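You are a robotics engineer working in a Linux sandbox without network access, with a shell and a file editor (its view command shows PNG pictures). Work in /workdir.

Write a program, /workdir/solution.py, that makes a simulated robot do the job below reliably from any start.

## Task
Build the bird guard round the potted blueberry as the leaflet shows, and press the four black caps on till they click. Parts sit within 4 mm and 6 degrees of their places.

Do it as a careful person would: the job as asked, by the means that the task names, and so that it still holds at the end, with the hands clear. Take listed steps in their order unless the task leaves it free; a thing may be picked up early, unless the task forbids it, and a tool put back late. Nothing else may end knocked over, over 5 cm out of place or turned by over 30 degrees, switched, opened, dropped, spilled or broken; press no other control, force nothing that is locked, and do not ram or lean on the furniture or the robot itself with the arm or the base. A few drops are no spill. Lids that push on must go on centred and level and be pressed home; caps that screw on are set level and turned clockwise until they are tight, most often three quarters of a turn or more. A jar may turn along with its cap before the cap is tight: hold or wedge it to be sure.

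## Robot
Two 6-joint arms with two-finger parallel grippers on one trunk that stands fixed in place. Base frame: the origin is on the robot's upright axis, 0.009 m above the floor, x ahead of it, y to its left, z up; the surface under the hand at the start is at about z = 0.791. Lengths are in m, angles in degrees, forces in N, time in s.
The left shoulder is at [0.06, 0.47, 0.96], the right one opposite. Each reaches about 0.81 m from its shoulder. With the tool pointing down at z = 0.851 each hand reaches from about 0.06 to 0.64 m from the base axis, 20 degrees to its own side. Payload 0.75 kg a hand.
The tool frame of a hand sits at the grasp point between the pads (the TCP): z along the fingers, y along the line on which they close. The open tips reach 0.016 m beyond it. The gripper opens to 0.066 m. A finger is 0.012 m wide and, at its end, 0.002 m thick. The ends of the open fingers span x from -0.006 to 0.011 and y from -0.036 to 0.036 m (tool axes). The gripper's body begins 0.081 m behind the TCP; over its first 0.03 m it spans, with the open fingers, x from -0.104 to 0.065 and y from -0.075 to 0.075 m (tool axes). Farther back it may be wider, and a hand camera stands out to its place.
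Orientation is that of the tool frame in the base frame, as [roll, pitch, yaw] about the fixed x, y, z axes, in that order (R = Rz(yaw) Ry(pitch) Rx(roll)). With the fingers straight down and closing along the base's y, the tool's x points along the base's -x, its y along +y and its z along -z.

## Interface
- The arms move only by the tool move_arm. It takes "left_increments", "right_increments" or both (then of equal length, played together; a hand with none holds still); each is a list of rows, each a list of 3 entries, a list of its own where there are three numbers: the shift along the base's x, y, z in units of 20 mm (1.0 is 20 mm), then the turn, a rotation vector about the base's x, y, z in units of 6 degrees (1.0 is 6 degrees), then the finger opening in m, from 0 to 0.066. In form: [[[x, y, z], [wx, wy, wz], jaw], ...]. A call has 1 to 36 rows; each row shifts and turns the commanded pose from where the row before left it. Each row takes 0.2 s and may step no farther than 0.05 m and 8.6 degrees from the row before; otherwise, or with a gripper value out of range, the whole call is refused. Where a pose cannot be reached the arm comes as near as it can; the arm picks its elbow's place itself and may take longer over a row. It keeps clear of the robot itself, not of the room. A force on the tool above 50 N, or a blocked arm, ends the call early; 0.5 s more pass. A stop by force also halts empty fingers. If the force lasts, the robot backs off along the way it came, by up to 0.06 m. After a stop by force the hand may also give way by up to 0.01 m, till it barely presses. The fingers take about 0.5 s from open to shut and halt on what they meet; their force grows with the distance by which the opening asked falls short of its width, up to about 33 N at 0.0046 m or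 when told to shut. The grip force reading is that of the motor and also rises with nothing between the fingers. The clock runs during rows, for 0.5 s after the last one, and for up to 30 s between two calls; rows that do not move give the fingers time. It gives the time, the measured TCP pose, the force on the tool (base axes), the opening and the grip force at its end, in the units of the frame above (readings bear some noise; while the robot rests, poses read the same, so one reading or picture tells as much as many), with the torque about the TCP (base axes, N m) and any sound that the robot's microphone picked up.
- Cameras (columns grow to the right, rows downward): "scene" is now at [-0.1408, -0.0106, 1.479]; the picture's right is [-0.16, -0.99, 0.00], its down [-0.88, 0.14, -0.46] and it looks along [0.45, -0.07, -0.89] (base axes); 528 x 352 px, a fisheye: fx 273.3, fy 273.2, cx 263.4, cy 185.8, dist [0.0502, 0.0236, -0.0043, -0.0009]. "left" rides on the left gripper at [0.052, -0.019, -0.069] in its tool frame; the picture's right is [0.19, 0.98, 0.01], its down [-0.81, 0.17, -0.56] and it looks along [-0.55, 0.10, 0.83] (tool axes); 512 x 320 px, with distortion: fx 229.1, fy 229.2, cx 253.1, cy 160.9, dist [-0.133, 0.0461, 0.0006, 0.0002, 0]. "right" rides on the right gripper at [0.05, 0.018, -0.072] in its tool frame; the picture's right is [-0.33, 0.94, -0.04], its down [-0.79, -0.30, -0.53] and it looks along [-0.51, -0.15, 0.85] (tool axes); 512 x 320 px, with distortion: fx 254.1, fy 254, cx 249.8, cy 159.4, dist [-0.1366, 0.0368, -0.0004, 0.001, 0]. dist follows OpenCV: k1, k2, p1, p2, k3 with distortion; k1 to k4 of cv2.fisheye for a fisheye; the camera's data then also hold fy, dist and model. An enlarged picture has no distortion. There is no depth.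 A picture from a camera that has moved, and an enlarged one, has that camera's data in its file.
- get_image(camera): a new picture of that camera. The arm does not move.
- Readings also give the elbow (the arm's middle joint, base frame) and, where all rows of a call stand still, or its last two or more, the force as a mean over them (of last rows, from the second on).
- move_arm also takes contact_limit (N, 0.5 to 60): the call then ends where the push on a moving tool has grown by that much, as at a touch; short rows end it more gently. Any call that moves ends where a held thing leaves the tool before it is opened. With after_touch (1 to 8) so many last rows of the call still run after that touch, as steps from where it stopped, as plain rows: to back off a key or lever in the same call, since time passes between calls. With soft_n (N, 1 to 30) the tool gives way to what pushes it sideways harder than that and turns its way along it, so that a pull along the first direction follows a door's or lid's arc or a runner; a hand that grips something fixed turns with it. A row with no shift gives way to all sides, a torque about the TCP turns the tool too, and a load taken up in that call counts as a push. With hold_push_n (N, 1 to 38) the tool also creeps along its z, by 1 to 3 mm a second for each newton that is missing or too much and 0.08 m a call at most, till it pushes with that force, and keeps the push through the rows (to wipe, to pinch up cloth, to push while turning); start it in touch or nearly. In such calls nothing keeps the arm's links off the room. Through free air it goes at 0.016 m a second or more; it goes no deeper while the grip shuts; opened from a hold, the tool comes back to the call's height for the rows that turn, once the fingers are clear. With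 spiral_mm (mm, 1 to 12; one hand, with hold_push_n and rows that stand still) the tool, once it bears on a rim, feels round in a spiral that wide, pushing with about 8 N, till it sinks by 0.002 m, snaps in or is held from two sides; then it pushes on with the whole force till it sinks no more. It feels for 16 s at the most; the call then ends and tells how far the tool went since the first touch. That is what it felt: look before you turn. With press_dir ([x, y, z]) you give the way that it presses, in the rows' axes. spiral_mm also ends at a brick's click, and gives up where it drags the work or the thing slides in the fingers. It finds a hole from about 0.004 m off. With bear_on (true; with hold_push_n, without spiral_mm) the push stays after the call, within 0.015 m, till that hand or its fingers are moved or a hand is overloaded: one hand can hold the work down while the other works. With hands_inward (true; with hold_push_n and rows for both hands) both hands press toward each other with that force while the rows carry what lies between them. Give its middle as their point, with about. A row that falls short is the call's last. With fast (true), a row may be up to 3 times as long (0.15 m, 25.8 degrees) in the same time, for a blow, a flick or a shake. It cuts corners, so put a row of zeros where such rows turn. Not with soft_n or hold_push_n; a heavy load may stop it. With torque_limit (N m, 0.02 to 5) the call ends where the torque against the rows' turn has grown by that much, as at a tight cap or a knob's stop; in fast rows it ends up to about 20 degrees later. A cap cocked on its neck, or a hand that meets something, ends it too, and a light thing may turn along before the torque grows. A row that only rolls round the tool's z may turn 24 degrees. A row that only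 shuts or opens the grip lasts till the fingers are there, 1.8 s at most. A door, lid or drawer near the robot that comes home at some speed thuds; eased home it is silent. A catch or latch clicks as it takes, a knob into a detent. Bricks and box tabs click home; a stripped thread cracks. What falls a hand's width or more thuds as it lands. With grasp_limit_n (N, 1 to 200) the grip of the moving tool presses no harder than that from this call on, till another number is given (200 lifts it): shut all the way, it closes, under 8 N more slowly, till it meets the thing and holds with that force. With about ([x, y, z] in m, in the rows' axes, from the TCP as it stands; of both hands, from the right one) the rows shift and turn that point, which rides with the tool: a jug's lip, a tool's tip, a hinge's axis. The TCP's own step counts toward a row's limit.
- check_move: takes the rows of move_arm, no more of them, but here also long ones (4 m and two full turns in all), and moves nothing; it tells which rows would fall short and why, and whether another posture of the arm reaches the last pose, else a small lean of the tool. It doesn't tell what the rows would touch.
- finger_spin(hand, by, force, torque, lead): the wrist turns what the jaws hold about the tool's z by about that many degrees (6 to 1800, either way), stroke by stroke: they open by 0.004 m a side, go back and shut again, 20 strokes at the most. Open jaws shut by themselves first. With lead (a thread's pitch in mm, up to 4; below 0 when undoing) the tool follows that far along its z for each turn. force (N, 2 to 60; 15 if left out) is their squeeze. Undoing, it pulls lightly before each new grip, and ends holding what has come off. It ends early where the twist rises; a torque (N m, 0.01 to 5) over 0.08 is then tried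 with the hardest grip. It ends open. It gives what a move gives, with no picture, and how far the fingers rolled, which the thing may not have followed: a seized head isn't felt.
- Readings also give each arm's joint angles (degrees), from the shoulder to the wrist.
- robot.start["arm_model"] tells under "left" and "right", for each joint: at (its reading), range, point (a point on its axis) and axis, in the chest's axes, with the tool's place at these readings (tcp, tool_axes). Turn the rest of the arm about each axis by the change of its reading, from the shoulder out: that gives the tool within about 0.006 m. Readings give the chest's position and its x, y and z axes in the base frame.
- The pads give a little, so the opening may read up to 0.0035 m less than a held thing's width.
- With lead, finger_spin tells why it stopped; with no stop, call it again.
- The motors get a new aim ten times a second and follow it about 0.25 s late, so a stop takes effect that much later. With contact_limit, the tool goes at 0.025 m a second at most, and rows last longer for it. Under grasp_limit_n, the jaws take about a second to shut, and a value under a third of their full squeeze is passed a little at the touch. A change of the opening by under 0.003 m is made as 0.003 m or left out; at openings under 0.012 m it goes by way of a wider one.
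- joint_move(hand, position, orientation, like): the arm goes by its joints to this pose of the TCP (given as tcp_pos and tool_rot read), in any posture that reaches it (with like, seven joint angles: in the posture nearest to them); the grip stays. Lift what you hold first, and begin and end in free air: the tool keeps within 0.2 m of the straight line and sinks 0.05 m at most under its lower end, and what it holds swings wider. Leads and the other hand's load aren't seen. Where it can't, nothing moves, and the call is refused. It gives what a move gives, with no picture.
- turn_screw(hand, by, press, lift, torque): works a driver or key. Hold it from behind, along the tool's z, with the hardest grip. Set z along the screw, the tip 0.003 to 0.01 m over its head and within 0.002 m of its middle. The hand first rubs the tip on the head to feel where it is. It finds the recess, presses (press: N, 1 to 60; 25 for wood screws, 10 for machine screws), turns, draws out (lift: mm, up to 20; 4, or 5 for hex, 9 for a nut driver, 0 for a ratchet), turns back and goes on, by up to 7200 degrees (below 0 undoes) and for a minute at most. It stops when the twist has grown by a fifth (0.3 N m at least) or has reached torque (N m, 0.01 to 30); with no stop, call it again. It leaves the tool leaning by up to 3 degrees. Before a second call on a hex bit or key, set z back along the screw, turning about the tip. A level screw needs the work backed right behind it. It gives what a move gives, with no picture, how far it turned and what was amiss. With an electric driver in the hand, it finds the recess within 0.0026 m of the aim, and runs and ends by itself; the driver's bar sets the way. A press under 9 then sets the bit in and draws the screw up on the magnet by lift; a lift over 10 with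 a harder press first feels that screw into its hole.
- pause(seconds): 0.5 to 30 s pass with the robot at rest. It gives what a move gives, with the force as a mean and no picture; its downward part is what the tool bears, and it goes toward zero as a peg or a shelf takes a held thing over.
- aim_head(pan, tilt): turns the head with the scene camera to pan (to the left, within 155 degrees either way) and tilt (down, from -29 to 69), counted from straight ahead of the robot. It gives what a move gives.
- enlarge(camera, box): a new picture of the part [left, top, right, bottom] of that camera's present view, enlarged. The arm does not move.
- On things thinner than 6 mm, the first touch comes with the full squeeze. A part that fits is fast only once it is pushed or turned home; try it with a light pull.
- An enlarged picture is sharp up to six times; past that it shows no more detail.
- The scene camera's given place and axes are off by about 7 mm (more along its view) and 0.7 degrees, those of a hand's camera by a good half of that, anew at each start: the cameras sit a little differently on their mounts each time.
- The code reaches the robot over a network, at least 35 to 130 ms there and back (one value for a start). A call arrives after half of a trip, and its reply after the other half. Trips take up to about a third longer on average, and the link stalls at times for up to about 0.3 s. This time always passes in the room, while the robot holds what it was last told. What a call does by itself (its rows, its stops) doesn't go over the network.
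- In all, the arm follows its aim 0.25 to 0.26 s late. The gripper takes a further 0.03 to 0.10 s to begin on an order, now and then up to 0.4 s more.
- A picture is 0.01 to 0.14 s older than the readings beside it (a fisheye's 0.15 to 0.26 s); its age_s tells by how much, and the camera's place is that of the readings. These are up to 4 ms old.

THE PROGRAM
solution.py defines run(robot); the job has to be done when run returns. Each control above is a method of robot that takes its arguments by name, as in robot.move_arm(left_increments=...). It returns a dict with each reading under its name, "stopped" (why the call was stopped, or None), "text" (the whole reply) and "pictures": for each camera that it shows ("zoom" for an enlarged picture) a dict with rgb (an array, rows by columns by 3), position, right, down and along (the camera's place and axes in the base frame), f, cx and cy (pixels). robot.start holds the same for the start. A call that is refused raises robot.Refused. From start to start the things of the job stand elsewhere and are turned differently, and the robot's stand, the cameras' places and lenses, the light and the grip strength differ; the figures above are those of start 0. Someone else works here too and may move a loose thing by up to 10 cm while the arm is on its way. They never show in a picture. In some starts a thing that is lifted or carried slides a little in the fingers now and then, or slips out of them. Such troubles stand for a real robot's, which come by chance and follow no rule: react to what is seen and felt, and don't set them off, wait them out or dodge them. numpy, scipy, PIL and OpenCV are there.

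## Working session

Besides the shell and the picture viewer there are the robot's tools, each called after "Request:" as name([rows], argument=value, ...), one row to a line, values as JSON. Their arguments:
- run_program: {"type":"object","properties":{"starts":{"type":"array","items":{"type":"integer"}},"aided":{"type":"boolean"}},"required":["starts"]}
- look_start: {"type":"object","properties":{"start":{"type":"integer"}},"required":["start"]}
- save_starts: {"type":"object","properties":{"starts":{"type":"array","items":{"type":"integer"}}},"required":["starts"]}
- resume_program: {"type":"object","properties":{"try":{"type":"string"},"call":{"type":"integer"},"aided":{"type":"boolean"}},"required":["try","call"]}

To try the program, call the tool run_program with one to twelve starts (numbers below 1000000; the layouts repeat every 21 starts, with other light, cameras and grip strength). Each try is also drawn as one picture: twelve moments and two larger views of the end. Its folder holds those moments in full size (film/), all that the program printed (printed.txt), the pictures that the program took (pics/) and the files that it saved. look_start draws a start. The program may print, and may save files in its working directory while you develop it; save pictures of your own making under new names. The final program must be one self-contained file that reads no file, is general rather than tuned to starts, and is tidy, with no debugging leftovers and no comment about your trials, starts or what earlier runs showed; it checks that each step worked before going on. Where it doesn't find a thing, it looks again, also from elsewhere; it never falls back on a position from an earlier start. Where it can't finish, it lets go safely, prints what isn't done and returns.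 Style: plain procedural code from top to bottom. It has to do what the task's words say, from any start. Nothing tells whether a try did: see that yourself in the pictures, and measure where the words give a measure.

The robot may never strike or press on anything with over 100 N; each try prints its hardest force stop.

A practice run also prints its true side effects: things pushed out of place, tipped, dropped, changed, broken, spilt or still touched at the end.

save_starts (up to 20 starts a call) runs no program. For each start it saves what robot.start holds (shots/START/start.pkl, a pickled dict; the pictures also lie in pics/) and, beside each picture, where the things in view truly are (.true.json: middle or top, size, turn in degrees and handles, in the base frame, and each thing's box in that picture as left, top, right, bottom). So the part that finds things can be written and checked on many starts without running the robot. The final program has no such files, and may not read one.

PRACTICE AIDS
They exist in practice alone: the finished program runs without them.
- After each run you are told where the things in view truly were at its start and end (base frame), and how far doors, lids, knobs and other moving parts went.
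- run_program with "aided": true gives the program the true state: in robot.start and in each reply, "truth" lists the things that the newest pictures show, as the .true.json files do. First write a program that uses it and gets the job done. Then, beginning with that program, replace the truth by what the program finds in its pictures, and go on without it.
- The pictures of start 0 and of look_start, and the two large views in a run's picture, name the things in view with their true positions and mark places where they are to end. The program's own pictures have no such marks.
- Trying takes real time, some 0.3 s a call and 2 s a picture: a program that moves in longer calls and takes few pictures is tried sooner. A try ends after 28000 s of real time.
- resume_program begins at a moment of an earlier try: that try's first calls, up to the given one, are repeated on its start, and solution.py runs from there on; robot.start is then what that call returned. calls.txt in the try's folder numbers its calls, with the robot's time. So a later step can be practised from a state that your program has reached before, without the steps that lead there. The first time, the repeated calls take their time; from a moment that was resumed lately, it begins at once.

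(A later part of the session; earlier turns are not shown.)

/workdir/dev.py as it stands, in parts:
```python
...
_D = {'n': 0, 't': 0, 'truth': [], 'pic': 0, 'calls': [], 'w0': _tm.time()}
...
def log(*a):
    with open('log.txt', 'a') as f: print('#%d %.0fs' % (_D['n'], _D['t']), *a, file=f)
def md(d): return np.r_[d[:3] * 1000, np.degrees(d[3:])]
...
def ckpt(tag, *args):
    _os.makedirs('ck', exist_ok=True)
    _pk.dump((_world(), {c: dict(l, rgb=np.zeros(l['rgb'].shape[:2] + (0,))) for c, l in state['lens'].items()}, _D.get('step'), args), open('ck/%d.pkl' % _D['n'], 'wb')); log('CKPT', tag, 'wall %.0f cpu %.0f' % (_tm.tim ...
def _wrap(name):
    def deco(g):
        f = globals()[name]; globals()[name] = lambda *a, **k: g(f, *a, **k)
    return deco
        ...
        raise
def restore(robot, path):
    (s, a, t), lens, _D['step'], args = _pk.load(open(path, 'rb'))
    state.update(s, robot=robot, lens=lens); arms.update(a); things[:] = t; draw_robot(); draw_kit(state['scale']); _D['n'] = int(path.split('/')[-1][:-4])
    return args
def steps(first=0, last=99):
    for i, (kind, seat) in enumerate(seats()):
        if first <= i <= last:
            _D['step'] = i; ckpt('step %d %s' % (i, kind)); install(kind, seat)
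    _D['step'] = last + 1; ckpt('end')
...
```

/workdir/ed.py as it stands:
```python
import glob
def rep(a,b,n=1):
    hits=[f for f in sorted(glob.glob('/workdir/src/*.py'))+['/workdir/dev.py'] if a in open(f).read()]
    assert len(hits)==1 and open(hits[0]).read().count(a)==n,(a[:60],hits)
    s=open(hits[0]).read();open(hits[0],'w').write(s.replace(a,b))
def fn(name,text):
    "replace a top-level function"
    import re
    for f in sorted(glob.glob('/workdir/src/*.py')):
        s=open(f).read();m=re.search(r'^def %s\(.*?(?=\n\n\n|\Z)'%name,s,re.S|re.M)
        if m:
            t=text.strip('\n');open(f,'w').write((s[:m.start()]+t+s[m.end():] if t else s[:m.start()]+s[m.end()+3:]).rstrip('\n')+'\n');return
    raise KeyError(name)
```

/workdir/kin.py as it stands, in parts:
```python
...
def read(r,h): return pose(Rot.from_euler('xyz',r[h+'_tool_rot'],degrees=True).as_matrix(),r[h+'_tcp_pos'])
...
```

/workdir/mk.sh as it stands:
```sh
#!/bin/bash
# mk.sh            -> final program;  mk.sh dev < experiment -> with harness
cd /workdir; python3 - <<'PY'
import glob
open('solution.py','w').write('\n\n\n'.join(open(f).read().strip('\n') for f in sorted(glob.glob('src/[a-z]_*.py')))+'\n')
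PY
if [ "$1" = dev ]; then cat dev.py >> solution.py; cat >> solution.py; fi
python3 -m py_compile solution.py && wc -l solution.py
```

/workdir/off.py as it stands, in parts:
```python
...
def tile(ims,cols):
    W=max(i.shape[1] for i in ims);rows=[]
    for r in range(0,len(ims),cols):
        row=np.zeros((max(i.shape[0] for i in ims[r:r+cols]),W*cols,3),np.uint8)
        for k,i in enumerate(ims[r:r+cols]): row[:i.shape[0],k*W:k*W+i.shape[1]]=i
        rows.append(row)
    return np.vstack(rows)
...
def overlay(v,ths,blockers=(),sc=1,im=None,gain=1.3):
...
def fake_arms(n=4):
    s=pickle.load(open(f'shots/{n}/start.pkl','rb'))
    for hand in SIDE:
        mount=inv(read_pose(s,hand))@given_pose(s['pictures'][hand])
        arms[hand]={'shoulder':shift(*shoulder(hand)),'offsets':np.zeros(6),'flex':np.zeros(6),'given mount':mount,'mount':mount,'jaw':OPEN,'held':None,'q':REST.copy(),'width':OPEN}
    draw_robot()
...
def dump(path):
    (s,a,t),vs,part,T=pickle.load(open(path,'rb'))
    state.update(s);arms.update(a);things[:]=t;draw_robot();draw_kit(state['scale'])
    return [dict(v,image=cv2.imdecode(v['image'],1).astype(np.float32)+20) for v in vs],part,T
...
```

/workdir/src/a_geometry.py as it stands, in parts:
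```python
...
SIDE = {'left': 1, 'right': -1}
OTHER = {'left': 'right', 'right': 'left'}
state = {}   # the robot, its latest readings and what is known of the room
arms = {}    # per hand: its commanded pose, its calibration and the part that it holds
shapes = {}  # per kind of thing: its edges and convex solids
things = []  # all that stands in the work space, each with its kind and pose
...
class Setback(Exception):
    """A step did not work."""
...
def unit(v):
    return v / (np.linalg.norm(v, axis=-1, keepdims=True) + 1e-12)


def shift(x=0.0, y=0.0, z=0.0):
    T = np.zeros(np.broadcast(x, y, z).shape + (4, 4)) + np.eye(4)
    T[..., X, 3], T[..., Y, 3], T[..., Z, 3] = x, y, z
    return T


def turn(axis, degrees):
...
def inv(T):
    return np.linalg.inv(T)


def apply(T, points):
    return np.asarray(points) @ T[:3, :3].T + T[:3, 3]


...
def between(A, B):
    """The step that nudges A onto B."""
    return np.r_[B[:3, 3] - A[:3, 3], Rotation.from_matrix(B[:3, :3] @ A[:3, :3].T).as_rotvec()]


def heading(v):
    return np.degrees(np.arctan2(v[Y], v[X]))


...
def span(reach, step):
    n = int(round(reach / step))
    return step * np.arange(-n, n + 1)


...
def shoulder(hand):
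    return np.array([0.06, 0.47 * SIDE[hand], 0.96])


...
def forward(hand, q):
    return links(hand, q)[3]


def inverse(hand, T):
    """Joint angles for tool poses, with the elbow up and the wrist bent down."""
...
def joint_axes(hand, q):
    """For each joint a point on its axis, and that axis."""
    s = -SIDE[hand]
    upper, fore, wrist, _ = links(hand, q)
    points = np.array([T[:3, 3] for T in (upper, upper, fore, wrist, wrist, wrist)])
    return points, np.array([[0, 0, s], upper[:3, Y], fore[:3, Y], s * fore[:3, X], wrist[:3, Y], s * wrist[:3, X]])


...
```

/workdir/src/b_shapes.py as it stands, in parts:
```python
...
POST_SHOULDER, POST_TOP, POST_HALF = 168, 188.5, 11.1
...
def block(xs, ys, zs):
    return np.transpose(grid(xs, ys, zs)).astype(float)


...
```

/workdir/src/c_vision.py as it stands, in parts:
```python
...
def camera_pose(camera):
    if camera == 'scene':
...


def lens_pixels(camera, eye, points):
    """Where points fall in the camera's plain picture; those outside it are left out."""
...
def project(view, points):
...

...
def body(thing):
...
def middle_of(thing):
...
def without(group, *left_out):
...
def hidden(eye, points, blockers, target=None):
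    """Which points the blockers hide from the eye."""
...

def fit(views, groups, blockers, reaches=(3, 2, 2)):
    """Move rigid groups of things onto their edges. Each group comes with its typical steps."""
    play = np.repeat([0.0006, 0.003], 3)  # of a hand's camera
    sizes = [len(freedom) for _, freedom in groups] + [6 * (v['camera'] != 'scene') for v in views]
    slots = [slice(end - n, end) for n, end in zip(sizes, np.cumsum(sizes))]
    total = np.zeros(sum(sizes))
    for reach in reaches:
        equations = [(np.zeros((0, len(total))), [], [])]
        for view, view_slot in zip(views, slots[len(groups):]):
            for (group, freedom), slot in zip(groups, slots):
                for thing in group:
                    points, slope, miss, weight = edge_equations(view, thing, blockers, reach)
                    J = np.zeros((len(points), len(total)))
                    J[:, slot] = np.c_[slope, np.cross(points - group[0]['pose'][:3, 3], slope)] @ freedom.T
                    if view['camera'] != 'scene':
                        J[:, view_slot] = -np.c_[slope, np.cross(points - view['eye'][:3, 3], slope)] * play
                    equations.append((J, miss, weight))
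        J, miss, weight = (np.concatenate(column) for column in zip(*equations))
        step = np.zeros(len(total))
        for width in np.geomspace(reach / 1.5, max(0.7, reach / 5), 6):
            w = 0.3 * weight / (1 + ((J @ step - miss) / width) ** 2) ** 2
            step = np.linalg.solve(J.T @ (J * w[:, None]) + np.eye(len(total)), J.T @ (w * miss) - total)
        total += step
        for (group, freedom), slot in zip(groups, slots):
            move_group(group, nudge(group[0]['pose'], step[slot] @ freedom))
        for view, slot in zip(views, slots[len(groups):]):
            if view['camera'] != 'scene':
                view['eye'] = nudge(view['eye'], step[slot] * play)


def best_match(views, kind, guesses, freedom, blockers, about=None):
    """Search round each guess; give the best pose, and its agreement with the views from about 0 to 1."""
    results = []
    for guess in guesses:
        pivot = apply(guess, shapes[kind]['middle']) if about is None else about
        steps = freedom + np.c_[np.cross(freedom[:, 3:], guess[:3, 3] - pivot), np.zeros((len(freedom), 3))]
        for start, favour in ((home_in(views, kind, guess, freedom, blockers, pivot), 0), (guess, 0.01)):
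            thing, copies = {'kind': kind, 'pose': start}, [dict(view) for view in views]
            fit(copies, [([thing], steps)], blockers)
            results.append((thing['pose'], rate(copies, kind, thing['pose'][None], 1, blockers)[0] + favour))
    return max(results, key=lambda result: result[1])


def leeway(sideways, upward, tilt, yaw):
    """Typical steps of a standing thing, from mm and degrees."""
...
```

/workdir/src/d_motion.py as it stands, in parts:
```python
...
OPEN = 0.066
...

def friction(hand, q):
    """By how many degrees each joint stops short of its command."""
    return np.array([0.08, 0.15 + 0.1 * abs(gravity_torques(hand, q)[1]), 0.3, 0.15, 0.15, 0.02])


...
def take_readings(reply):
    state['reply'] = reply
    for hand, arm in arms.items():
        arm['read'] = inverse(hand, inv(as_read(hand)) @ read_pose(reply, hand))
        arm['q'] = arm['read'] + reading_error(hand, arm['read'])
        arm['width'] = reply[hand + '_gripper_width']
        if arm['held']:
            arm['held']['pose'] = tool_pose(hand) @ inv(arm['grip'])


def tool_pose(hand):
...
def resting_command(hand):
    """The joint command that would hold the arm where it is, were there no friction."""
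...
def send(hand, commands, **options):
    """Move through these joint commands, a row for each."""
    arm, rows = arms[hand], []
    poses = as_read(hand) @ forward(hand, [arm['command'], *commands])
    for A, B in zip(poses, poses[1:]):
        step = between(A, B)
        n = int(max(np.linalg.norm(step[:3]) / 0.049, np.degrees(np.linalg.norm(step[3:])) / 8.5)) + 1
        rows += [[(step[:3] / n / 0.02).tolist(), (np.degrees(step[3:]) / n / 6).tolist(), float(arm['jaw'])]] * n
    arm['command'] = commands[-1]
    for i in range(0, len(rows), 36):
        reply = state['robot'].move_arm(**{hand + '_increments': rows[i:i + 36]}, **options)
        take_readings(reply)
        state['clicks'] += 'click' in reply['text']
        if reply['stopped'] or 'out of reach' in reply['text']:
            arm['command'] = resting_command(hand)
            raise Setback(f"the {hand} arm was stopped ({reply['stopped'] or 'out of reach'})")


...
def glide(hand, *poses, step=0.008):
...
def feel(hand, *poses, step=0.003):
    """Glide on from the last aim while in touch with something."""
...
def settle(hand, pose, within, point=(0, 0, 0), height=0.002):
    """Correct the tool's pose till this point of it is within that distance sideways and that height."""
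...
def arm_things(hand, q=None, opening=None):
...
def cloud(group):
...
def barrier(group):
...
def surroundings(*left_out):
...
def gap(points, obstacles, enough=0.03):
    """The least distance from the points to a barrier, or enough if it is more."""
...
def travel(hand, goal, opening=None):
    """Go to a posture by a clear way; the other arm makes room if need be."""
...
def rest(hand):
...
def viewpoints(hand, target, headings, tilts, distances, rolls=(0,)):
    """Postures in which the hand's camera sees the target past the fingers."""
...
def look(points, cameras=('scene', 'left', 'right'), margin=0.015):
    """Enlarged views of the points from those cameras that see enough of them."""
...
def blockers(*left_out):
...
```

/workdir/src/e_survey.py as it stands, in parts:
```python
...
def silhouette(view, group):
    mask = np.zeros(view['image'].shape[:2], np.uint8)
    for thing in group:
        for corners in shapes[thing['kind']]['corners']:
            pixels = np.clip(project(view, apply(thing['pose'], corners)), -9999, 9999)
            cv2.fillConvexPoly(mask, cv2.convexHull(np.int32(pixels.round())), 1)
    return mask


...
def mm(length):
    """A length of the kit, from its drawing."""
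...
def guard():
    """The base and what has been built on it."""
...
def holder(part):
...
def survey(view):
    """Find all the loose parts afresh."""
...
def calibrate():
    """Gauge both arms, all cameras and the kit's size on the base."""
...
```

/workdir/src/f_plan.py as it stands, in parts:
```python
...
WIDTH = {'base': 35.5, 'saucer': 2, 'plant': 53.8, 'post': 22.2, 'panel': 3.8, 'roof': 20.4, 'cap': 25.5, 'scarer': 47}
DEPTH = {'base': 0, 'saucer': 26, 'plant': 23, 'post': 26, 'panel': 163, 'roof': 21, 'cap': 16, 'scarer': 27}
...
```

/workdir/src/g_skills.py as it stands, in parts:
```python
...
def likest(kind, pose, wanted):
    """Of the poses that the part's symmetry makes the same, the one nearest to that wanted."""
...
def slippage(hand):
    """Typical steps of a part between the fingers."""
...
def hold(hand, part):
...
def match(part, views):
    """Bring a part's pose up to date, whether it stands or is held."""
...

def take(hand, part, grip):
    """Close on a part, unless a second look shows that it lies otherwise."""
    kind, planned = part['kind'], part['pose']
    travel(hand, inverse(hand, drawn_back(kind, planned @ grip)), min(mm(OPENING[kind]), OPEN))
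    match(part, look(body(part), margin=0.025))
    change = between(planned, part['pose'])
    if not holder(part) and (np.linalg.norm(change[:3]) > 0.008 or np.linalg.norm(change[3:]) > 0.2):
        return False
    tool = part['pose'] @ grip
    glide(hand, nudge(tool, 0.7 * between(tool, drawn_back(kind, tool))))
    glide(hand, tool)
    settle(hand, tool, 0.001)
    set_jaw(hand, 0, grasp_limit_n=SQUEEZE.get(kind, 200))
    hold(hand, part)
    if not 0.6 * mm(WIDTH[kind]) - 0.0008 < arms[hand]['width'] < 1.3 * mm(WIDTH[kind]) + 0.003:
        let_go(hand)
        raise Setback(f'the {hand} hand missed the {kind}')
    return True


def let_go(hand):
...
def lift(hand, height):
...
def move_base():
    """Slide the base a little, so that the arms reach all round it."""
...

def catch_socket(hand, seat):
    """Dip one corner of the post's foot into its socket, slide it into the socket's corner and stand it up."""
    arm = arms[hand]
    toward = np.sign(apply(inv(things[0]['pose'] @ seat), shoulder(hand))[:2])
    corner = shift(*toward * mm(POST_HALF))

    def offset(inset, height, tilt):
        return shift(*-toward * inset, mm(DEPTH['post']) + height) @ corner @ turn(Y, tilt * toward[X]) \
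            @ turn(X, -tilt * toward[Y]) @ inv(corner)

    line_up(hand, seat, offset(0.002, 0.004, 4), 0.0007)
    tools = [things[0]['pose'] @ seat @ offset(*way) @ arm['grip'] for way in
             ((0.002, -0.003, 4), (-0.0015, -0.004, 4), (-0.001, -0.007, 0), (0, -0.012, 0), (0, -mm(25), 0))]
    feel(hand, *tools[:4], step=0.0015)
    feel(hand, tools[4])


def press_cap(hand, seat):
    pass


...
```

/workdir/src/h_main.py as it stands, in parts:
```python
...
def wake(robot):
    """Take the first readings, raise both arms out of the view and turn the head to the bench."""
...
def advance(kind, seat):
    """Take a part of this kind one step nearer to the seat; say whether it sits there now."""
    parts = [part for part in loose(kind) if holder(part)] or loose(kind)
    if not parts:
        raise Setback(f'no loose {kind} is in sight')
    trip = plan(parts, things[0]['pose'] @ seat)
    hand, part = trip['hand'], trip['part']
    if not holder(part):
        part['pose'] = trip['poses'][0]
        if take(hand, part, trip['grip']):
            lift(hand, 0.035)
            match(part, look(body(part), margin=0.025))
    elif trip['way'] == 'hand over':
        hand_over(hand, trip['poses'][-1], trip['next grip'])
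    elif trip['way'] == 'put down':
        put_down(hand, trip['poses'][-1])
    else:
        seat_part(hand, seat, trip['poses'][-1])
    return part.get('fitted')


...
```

View /workdir/v/a.png

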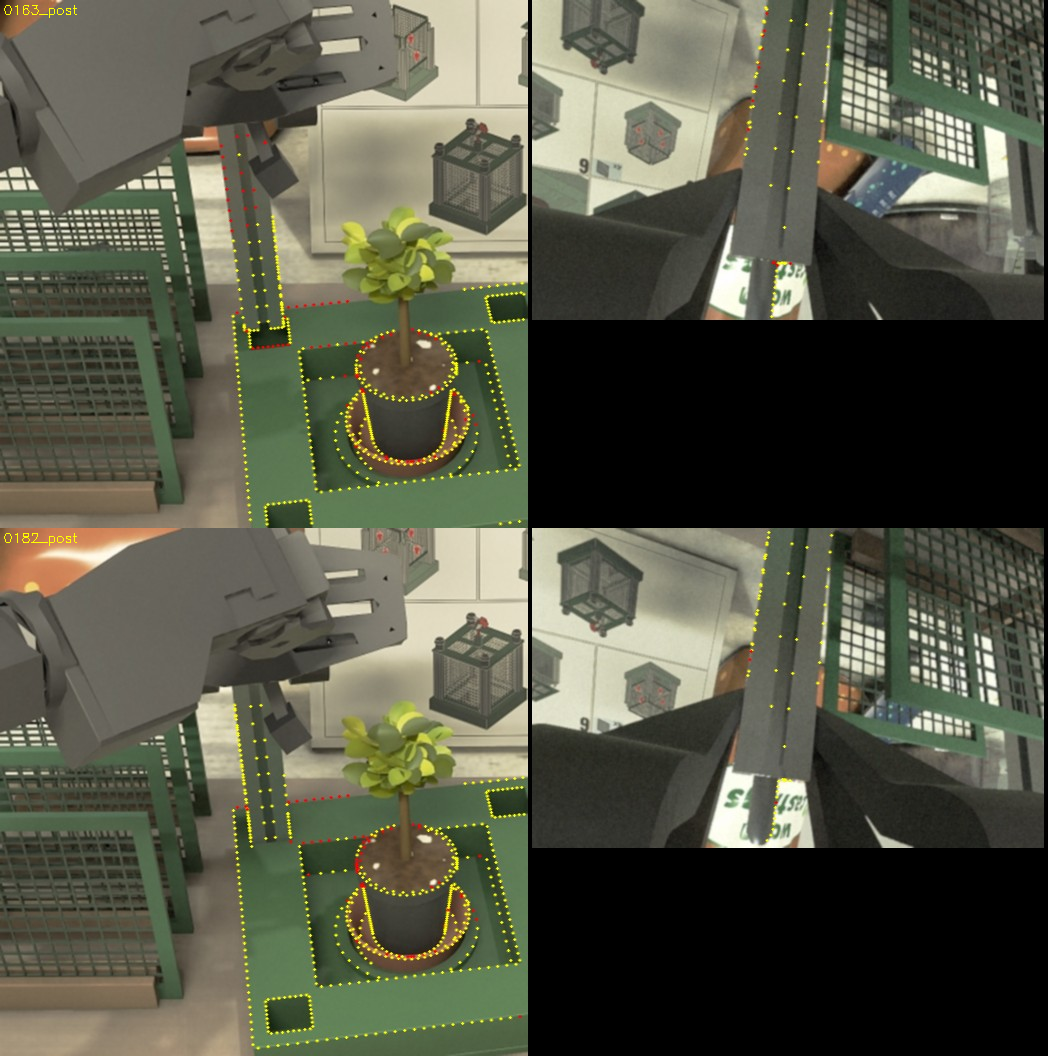

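```bash
cd /workdir && cat > t17.py <<'EOF'
exec(open('off.py').read())
ims=[]
for c in(163,182):
    views,part,T=dump('runs/016_start4/o/%04d_post.pkl'%c);match(part,views)
    fit(views, [(guard(), leeway(2, 0.2, 0, 1)), ([part], slippage('left'))], blockers(), (6, 4, 3, 2, 2))
    v=views[0];p=np.array([200,110 if c==163 else 140]);w=dict(v,image=v['image'][p[1]:p[1]+250,p[0]:p[0]+170],centre=v['centre']-p);ims.append(overlay(w,[things[0],part],blockers(),3,gain=1.8))
cv2.imwrite('v/a.png',tile(ims,2))
EOF
python3 t17.py
```

```text
(no output)
```

View /workdir/v/a.png

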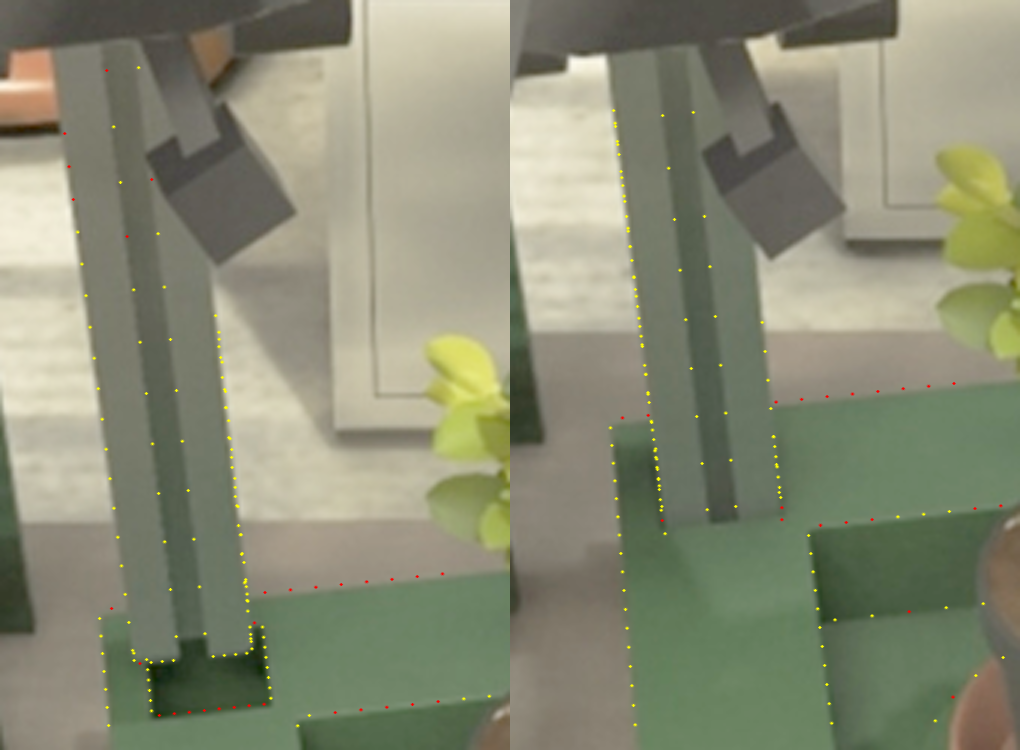

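```bash
cd /workdir && cat > t18.py <<'EOF'
exec(open('off.py').read())
ims=[]
for f,i,hand in(('0163_post',0,'left'),('0393_panel',2,'left'),('0225_post',1,'right'),('0265_post',2,'left')):
    views,part,T=dump('runs/016_start4/o/%s.pkl'%f);v=views[i];im=overlay(v,[],[],1.5,gain=2)
    for t in arm_things(hand)[:3]:
        for c in shapes[t['kind']]['corners']: cv2.polylines(im,[cv2.convexHull(np.int32((project(v,apply(t['pose'],c))+.5)*1.5))],True,(0,255,255))
    ims.append(im[:400])
cv2.imwrite('v/a.png',tile(ims,2))
EOF
python3 t18.py
```

```text
(no output)
```

View /workdir/v/a.png

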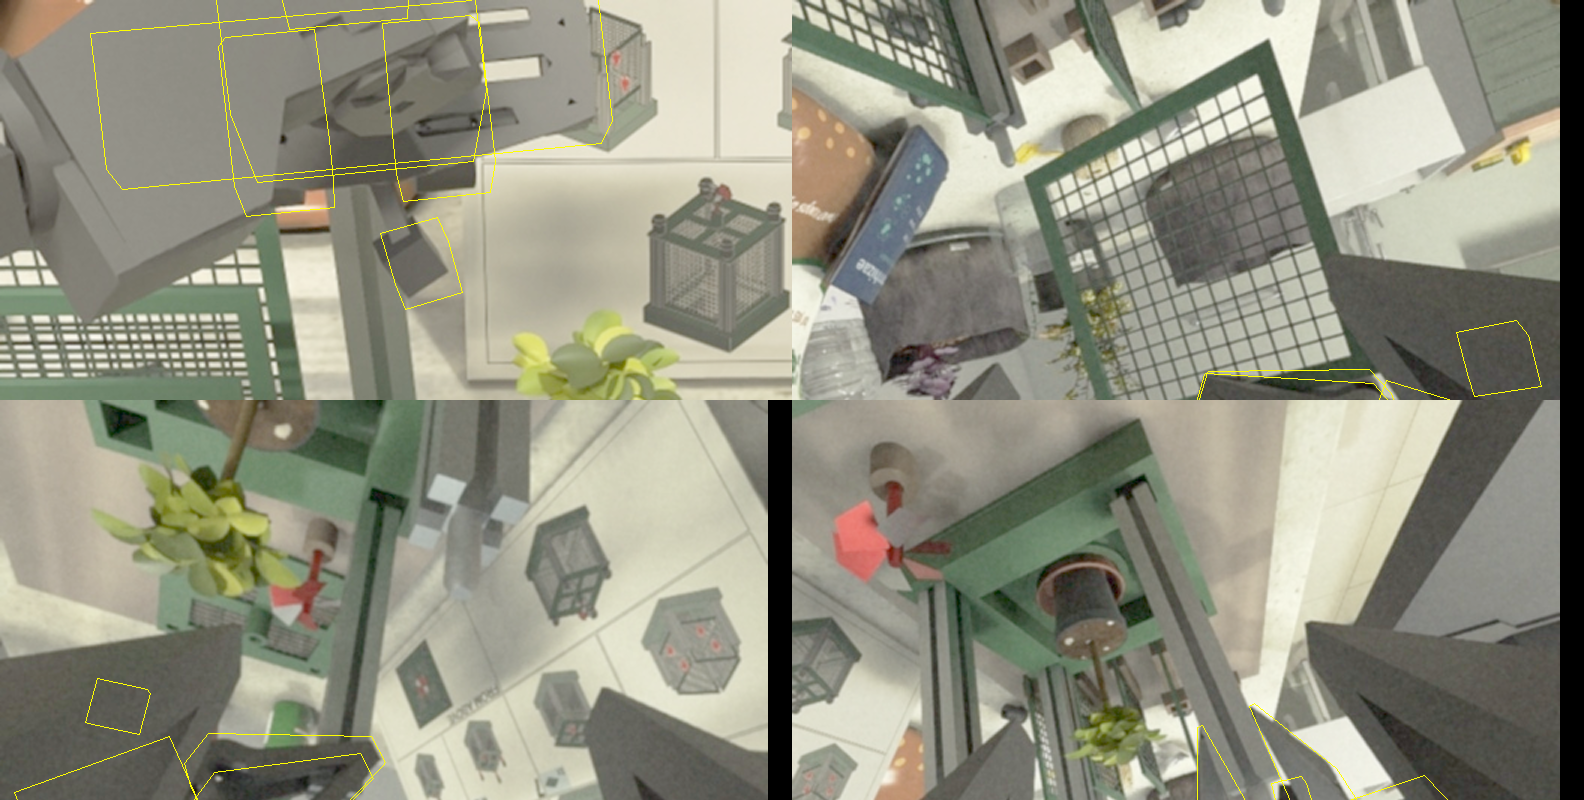

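```bash
cd /workdir && python3 - <<'EOF'
from ed import *
rep("""def fit(views, groups, blockers, reaches=(3, 2, 2)):
    \"\"\"Move rigid groups of things onto their edges. Each group comes with its typical steps.\"\"\"""","""def fit(views, groups, blockers, reaches=(3, 2, 2), expected=None):
    \"\"\"Move rigid groups of things onto their edges. Each group comes with its typical steps.

    These count from where the groups are, or for the first from the pose in which it was expected.\"\"\"""")
rep("""    total = np.zeros(sum(sizes))
""","""    total = np.zeros(sum(sizes))
    if expected is not None:
        total[slots[0]] = between(expected, groups[0][0][0]['pose']) @ np.linalg.pinv(groups[0][1])
""")
rep("""                for thing in group:
                    points, slope""","""                for thing in group[:1] + [t for t in group[1:] if t['kind'] in ('post', 'roof')]:
                    points, slope""")
rep("(guess, 0.01)):","(guess, 0.02)):")
rep("fit(copies, [([thing], steps)], blockers)","fit(copies, [([thing], steps)], blockers, expected=guess)")
rep("""        if reply['stopped'] or 'out of reach' in reply['text']:
            arm['command'] = resting_command(hand)
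""","""        if reply['stopped'] or 'out of reach' in reply['text']:
            arm['command'] = arm['read'] if reply['stopped'] else resting_command(hand)
""")
fn('measure','''
def bearer(kind, seat):
    """The part of the guard on which a part sits."""
    under = [t for t in guard() if t['kind'] == {'cap': 'post', 'scarer': 'roof'}.get(kind, 'base')]
    return min(under, key=lambda t: np.linalg.norm((t['pose'] - things[0]['pose'] @ seat)[:2, 3]))


def place(kind, seat):
    """Where a seat is now."""
    pose, under = things[0]['pose'] @ seat, bearer(kind, seat)
    if under is not things[0]:
        pose[:2, 3] = apply(under['pose'], [0, 0, pose[Z, 3] - under['pose'][Z, 3]])[:2]
    return pose


def measure(part, seat):
    """Measure a part and the guard in the same pictures; give the step from the part to its seat."""
    kind, hand, under = part['kind'], holder(part), bearer(part['kind'], seat)
    mouth = apply(place(kind, seat), mm(block((-25, 25), (-25, 25), (DEPTH[kind] - 35, DEPTH[kind]))))
    views = look(np.vstack([body(part), mouth]))
    match(part, views)
    own = [part], slippage(hand) if hand else leeway(1, 1, 1, 1)
    fit(views, [(guard(), leeway(2, 0.1, 0, 0.5)), own], blockers(), (6, 4, 3, 2))
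    if under is not things[0]:
        fit(views, [([under], leeway(0.7, 0, 0, 0)), own], blockers())
    if hand:
        hold(hand, part)
    return between(part['pose'], likest(kind, place(kind, seat), part['pose']))
''')
fn('watch','''
def watch(hand, part):
    """Put the idle hand's camera where it sees the part's lower end, from another side than the head does."""
    target, standing = part['pose'][:3, 3], without(things, part) + arm_things(OTHER[hand])
    obstacles = barrier(surroundings() + arm_things(OTHER[hand]))
    marks = apply(part['pose'], shapes[part['kind']]['edges'][::3, :3])
    weights = np.exp((target[Z] - marks[:, Z]) / 0.08)
    head_ray = unit(target - camera_pose('scene')[:3, 3])

    def merit(q):
        eye = forward(hand, q) @ arms[hand]['mount']
        seen = ~hidden(eye[:3, 3], marks, standing + arm_things(hand, q, OPEN))
        framed = len(lens_pixels(hand, eye, marks)) / len(marks) * len(lens_pixels(hand, eye, [target - [0, 0, 0.04]]))
        ray = target - eye[:3, 3]
        return framed * weights[seen].sum() / weights.sum() * np.linalg.norm(np.cross(unit(ray), head_ray)) \\
            - np.linalg.norm(ray) - 0.15 * (q is not arms[hand]['q'])

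    aim = (target + middle_of(part)) / 2
    choice = viewpoints(hand, aim, heading(target - shoulder(hand)) + span(60, 15), (40, 52, 64, 76), (0.24, 0.3, 0.38))
    for q in sorted([arms[hand]['q'], *choice], key=merit, reverse=True):
        if gap(cloud(arm_things(hand, q, OPEN)), obstacles, 0.05) > 0.035:
            if q is not arms[hand]['q']:
                travel(hand, q, OPEN)
            return
''')
fn('line_up','''
def line_up(hand, seat, offset):
    """Bring the held part to this offset from its seat, as the cameras see them."""
    arm, part = arms[hand], arms[hand]['held']
    for _ in range(3):
        measure(part, seat)
        goal = place(part['kind'], seat) @ offset
        miss = between(part['pose'], goal)
        near = np.linalg.norm(miss[:2]) + 0.06 * np.linalg.norm(miss[3:]) < 0.005
        tool = shift(z=0 if near else 0.005) @ goal @ arm['grip']
        glide(hand, tool, step=0.005)
        settle(hand, tool, 0.0007, inv(arm['grip'])[:3, 3])
        if near:
            return
''')
fn('lower','')
fn('catch_socket','''
def way_in(hand, kind, seat):
    """The offsets from its seat through which a part is led in.

    A post dips one corner of its foot into the socket, slides to the socket's corner, and stands up there."""
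    if kind != 'post':
        above, inside = {'saucer': (12, 0.5), 'plant': (19, 0.5), 'panel': (167, 129)}.get(
            kind, (DEPTH[kind] + 4, DEPTH[kind] - 9))
        return shift(z=mm([above, inside]))
    toward = np.sign(apply(inv(place(kind, seat)), shoulder(hand))[:2])
    corner = shift(*toward * mm(POST_HALF))
    return [shift(*mm([*-toward * inset, DEPTH[kind] + height])) @ corner @ turn(Y, tilt * toward[X])
            @ turn(X, -tilt * toward[Y]) @ inv(corner)
            for inset, height, tilt in ((2, 4, 4), (2, -3, 4), (-1.5, -4, 4), (-1, -7, 0), (0, -13, 0))]
''')
fn('press_cap','''
def bear_down(hand, point):
    """Push straight down at this point, harder and harder, till something clicks. Say whether it did."""
    arm, clicks = arms[hand], state['clicks']
    joints, axes = joint_axes(hand, arm['q'])
    slack, per_newton = arm['command'], -GIVE * np.cross(axes, point - joints)[:, Z]
    for force in range(8, 50, 8):
        send(hand, [slack + f * per_newton for f in (force - 5, force - 2, force)])
        if state['clicks'] > clicks:
            break
    send(hand, np.linspace(arm['command'], resting_command(hand), 4)[1:])
    return state['clicks'] > clicks
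''')
rep("def friction(hand, q):","GIVE = np.array([0, 0.21, 0.22, 0.7, 0.5, 0])\n\n\ndef friction(hand, q):")
fn('seat_part','''
def seat_part(hand, seat, release):
    """Carry the held part over its seat, put it in, let go at the pose of release, and check that it sits."""
    arm, part = arms[hand], arms[hand]['held']
    kind, release = part['kind'], inv(things[0]['pose']) @ release
    early = release[Z, 3] - seat[Z, 3]
    seat = shift(z=-early) @ release
    way = way_in(hand, kind, seat)
    travel(hand, inverse(hand, shift(z=0.008) @ place(kind, seat) @ way[0] @ arm['grip']))
    watch(OTHER[hand], part)
    for _ in range(4):
        line_up(hand, seat, way[0])
        feel(hand, *[place(kind, seat) @ offset @ arm['grip'] for offset in way[1:]], step=0.002)
        miss = measure(part, seat)
        if np.linalg.norm(miss[:2]) < 0.007 and -miss[Z] < way[-1][Z, 3] + 0.005:
            break
        lift(hand, way[0][Z, 3] - way[-1][Z, 3] + 0.008)
    else:
        raise Setback(f'the {kind} does not go into its place')
    lift(hand, miss[Z] + early + 0.0005 + tool_pose(hand)[Z, 3] - forward(hand, arm['aim'])[Z, 3])
    if kind == 'cap':
        bear_down(hand, part['pose'][:3, 3])
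    let_go(hand)
    part['pose'] = likest(kind, place(kind, seat), part['pose'])
    miss = measure(part, seat)
    if np.linalg.norm(miss[:3]) > 0.0035 or np.linalg.norm(miss[3:]) > np.radians(5):
        raise Setback(f'the {kind} does not sit in its place')
    if kind == 'post':
        part['pose'] = place(kind, seat)
    part['fitted'] = True
''')
rep("""    for hand in SIDE:
        rest(hand)
    view, base""","""    for hand, arm in arms.items():
        if arm['held'] and not gripped(hand):
            things[:] = without(things, arm['held'])
            arm['held'] = None
        if not arm['held']:
            rest(hand)
    view, base""")
rep("if not 0.6 * mm(WIDTH[kind]) - 0.0008 < arms[hand]['width'] < 1.3 * mm(WIDTH[kind]) + 0.003:","if not gripped(hand):")
rep("def take(hand, part, grip):","""def gripped(hand):
    width = mm(WIDTH[arms[hand]['held']['kind']])
    return 0.4 * width < arms[hand]['width'] < 1.3 * width + 0.003


def take(hand, part, grip):""")
rep("def restore(robot, path):","""@_wrap('bear_down')
def _(f, hand, point):
    ckpt('bear_down', hand, point); _D['press'] = tool_pose(hand), hand
    try: return f(hand, point)
    finally: _D['press'] = None
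@_wrap('send')
def _(f, hand, *a, **k):
    try: return f(hand, *a, **k)
    finally:
        if _D.get('press'): log('  press', md(between(_D['press'][0], tool_pose(hand))), state['reply'][hand + '_wrist_force'], state['clicks'])
def restore(robot, path):""")
EOF
cat > lg.sh <<'EOF'
#!/bin/bash
# lg.sh run start [pattern]
grep -v -e '^  File' -e '^    ' -e '^$' -e Traceback -e '^During' runs/$1_start$2*/log.txt | grep -E "${3:-.}" | sed -E 's/^#([0-9]+) [0-9]+s/\1/; s/ +/ /g; s/\[ /[/g; s/ \]/]/g; s/\. / /g; s/\.\]/]/g; s/, /,/g; s/-0([] ])/0\1/g' | cut -c1-${W:-150}
EOF
./mk.sh dev <<'EOF'
def experiment(robot):
    wake(robot); survey(calibrate()); ckpt('surveyed'); move_base(); steps()
EOF
```

```text
1845 solution.py
```

Request:
run_program(starts=[0,3,16,5], aided=true)

```text
start 0: the program ran to its end; ended at 809 s after 603 calls; force stops 3, the hardest at 50 N; side effects: guard cap is still touched; picture: runs/017_start0/film.png
truly, at the start (base frame, m): grooved post middle [0.589, 0.303, 0.899], turned 94.0 degrees; mesh panel middle [0.604, 0.187, 0.874], turned -86.0 degrees; grooved post middle [0.519, 0.298, 0.899], turned 94.0 degrees; mesh panel middle [0.555, 0.183, 0.874], turned -86.0 degrees; grooved post middle [0.448, 0.293, 0.899], turned 94.0 degrees; mesh panel middle [0.506, 0.18, 0.874], turned -86.0 degrees; grooved post middle [0.377, 0.288, 0.899], turned 94.0 degrees; mesh panel middle [0.439, 0.162, 0.874], turned -73.0 degrees; little saucer middle [0.41, -0.162, 0.812], turned -86.0 degrees; potted blueberry middle [0.416, -0.27, 0.879], turned -86.0 degrees; mesh roof middle [0.568, -0.259, 0.82], turned -86.0 degrees; bird scarer middle [0.578, -0.135, 0.84], turned -86.0 degrees; post cap middle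 [0.392, 0.055, 0.815], turned -99.0 degrees; post cap middle [0.33, 0.321, 0.803], turned -54.0 degrees; post cap middle [0.401, 0.377, 0.803], turned -105.0 degrees; post cap middle [0.313, 0.161, 0.803], turned -124.0 degrees
truly, at the end (base frame, m): grooved post middle [0.552, 0.064, 0.931], turned 110.0 degrees; mesh panel middle [0.576, -0.009, 0.906], turned -71.0 degrees; grooved post middle [0.416, 0.011, 0.905], turned -161.0 degrees; mesh panel middle [0.531, -0.099, 0.906], turned -161.0 degrees; grooved post middle [0.465, -0.122, 0.905], turned 19.0 degrees; mesh panel middle [0.481, 0.037, 0.907], turned -158.0 degrees; grooved post middle [0.598, -0.075, 0.905], turned -71.0 degrees; mesh panel middle [0.44, -0.055, 0.906], turned -70.0 degrees; little saucer middle [0.508, -0.031, 0.818], turned -33.0 degrees; potted blueberry middle [0.505, -0.032, 0.888], turned -36.0 degrees; mesh roof middle [0.508, -0.028, 1.018], turned -159.0 degrees; post cap middle [0.392, 0.055, 0.815], turned -99.0 degrees; post cap middle [0.33, 0.321, 0.803], turned -54.0 degrees; post cap middle [0.401, 0.377, 0.803], turned -105.0 degrees; post cap middle [0.551, 0.063, 1.028], turned 103.0 degrees; guard base middle [0.507, -0.032, 0.82], turned -71.0 degrees
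Setback: the roof is not seen where it should be.
Setback: the left arm was stopped (stopped in row 3 (left hand): the force on the tool passed its limit at 50 N (the readings are from after the stop); the commanded pose is now the measured one).
Setback: the left arm was stopped (stopped in row 1 (left hand): the force on the tool passed its limit at 50 N (the readings are from after the stop); the commanded pose is now the measured one).
FAILED RuntimeError('too many')

start 3: the program ran to its end; ended at 199 s after 125 calls; force stops 0; side effects: none; picture: runs/017_start3/film.png
truly, at the start (base frame, m): grooved post middle [0.61, 0.296, 0.901], turned 95.0 degrees; mesh panel middle [0.628, 0.185, 0.876], turned -85.0 degrees; grooved post middle [0.537, 0.29, 0.901], turned 95.0 degrees; mesh panel middle [0.578, 0.172, 0.876], turned -85.0 degrees; grooved post middle [0.465, 0.283, 0.901], turned 95.0 degrees; mesh panel middle [0.528, 0.168, 0.876], turned -85.0 degrees; grooved post middle [0.392, 0.276, 0.901], turned 95.0 degrees; mesh panel middle [0.477, 0.163, 0.876], turned -85.0 degrees; little saucer middle [0.435, -0.185, 0.812], turned -85.0 degrees; potted blueberry middle [0.443, -0.295, 0.881], turned -85.0 degrees; mesh roof middle [0.599, -0.282, 0.82], turned -85.0 degrees; bird scarer middle [0.607, -0.154, 0.841], turned -85.0 degrees; post cap middle [0.398, 0.214, 0.816], turned 158.0 degrees; post cap middle [0.411, 0.334, 0.803], turned 152.0 degrees; post cap middle [0.34, 0.107, 0.808], turned -148.0 degrees; sown clay pot middle [0.333, 0.706, 0.836], turned 31.0 degrees
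truly, at the end (base frame, m): grooved post middle [0.61, 0.296, 0.901], turned 95.0 degrees; mesh panel middle [0.628, 0.185, 0.876], turned -85.0 degrees; grooved post middle [0.537, 0.29, 0.901], turned 95.0 degrees; mesh panel middle [0.578, 0.172, 0.876], turned -85.0 degrees; grooved post middle [0.465, 0.283, 0.901], turned 95.0 degrees; mesh panel middle [0.528, 0.168, 0.876], turned -85.0 degrees; grooved post middle [0.392, 0.276, 0.901], turned 95.0 degrees; mesh panel middle [0.477, 0.163, 0.876], turned -85.0 degrees; little saucer middle [0.523, -0.041, 0.818], turned -40.0 degrees; potted blueberry middle [0.443, -0.295, 0.881], turned -85.0 degrees; mesh roof middle [0.599, -0.282, 0.82], turned -85.0 degrees; bird scarer middle [0.607, -0.154, 0.841], turned -85.0 degrees; post cap middle [0.398, 0.214, 0.816], turned 158.0 degrees; post cap middle [0.411, 0.334, 0.803], turned 152.0 degrees; post cap middle [0.34, 0.107, 0.808], turned -150.0 degrees; bottle cap middle [0.544, -0.539, 1.112], turned -131.0 degrees
Setback: the saucer does not sit in its place.
Setback: no loose saucer is in sight.
Setback: no loose saucer is in sight.
FAILED RuntimeError('too many')

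start 16: the program ran to its end; ended at 548 s after 364 calls; force stops 0; side effects: none; picture: runs/017_start16/film.png
truly, at the start (base frame, m): grooved post middle [0.633, 0.267, 0.903], turned 84.0 degrees; mesh panel middle [0.625, 0.153, 0.879], turned -96.0 degrees; grooved post middle [0.564, 0.275, 0.903], turned 175.0 degrees; mesh panel middle [0.579, 0.158, 0.879], turned -96.0 degrees; grooved post middle [0.495, 0.282, 0.903], turned -99.0 degrees; mesh panel middle [0.531, 0.163, 0.879], turned -96.0 degrees; grooved post middle [0.426, 0.29, 0.903], turned 84.0 degrees; mesh panel middle [0.484, 0.168, 0.879], turned -96.0 degrees; little saucer middle [0.378, -0.149, 0.819], turned -96.0 degrees; potted blueberry middle [0.348, -0.329, 0.884], turned 16.0 degrees; mesh roof middle [0.513, -0.271, 0.826], turned -96.0 degrees; bird scarer middle [0.545, -0.153, 0.846], turned -96.0 degrees; post cap middle [0.412, 0.345, 0.81], turned 168.0 degrees; post cap middle [0.333, 0.241, 0.81], turned 134.0 degrees; post cap middle [0.318, 0.052, 0.81], turned 169.0 degrees; bottle cap middle [0.448, 0.6, 1.119], turned 84.0 degrees
truly, at the end (base frame, m): grooved post middle [0.463, 0.045, 0.909], turned 84.0 degrees; mesh panel middle [0.625, 0.153, 0.879], turned -96.0 degrees; grooved post middle [0.447, -0.093, 0.909], turned 84.0 degrees; mesh panel middle [0.516, -0.101, 0.911], turned 174.0 degrees; grooved post middle [0.586, -0.108, 0.909], turned 84.0 degrees; mesh panel middle [0.593, -0.04, 0.911], turned -96.0 degrees; grooved post middle [0.601, 0.03, 0.909], turned 84.0 degrees; mesh panel middle [0.532, 0.037, 0.911], turned -6.0 degrees; little saucer middle [0.525, -0.031, 0.824], turned -176.0 degrees;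 potted blueberry middle [0.525, -0.034, 0.893], turned 60.0 degrees; mesh roof middle [0.513, -0.271, 0.826], turned -96.0 degrees; bird scarer middle [0.545, -0.153, 0.846], turned -96.0 degrees; post cap middle [0.412, 0.345, 0.81], turned 168.0 degrees; post cap middle [0.573, 0.364, 0.81], turned -89.0 degrees; post cap middle [0.333, 0.241, 0.81], turned 134.0 degrees; post cap middle [0.318, 0.052, 0.81], turned 169.0 degrees
Setback: no hand can take the panel to its place.
Setback: no hand can take the panel to its place.
Setback: no hand can take the panel to its place.
FAILED RuntimeError('too many')

start 5: the program ran to its end; ended at 202 s after 122 calls; force stops 0; side effects: none; picture: runs/017_start5/film.png
truly, at the start (base frame, m): grooved post middle [0.631, 0.252, 0.918], turned 173.0 degrees; mesh panel middle [0.625, 0.132, 0.892], turned -95.0 degrees; grooved post middle [0.558, 0.258, 0.918], turned 85.0 degrees; mesh panel middle [0.577, 0.136, 0.892], turned -95.0 degrees; grooved post middle [0.485, 0.265, 0.918], turned 85.0 degrees; mesh panel middle [0.527, 0.14, 0.892], turned -95.0 degrees; grooved post middle [0.413, 0.271, 0.918], turned -97.0 degrees; mesh panel middle [0.476, 0.144, 0.892], turned -95.0 degrees; little saucer middle [0.373, -0.192, 0.828], turned -95.0 degrees; potted blueberry middle [0.327, -0.363, 0.897], turned -128.0 degrees; mesh roof middle [0.519, -0.317, 0.836], turned -95.0 degrees; bird scarer middle [0.549, -0.192, 0.857], turned -95.0 degrees; post cap middle [0.365, 0.186, 0.832], turned 83.0 degrees; post cap middle [0.313, 0.062, 0.819], turned 146.0 degrees; post cap middle [0.402, 0.116, 0.832], turned -29.0 degrees; post cap middle [0.296, -0.136, 0.819], turned -108.0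 degrees
truly, at the end (base frame, m): grooved post middle [0.631, 0.252, 0.918], turned 173.0 degrees; mesh panel middle [0.625, 0.132, 0.892], turned -95.0 degrees; grooved post middle [0.558, 0.258, 0.918], turned 85.0 degrees; mesh panel middle [0.577, 0.136, 0.892], turned -95.0 degrees; grooved post middle [0.485, 0.265, 0.918], turned 85.0 degrees; mesh panel middle [0.527, 0.14, 0.892], turned -95.0 degrees; grooved post middle [0.413, 0.271, 0.918], turned -97.0 degrees; mesh panel middle [0.476, 0.144, 0.892], turned -95.0 degrees; little saucer middle [0.503, -0.048, 0.837], turned 155.0 degrees; potted blueberry middle [0.327, -0.363, 0.897], turned -128.0 degrees; mesh roof middle [0.519, -0.317, 0.836], turned -95.0 degrees; bird scarer middle [0.549, -0.192, 0.857], turned -95.0 degrees; post cap middle [0.365, 0.186, 0.832], turned 83.0 degrees; post cap middle [0.313, 0.062, 0.819], turned 146.0 degrees; post cap middle [0.402, 0.116, 0.832], turned -29.0 degrees; post cap middle [0.296, -0.136, 0.819], turned -108.0 degrees
Setback: the saucer does not sit in its place.
Setback: no loose saucer is in sight.
Setback: no loose saucer is in sight.
FAILED RuntimeError('too many')
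```

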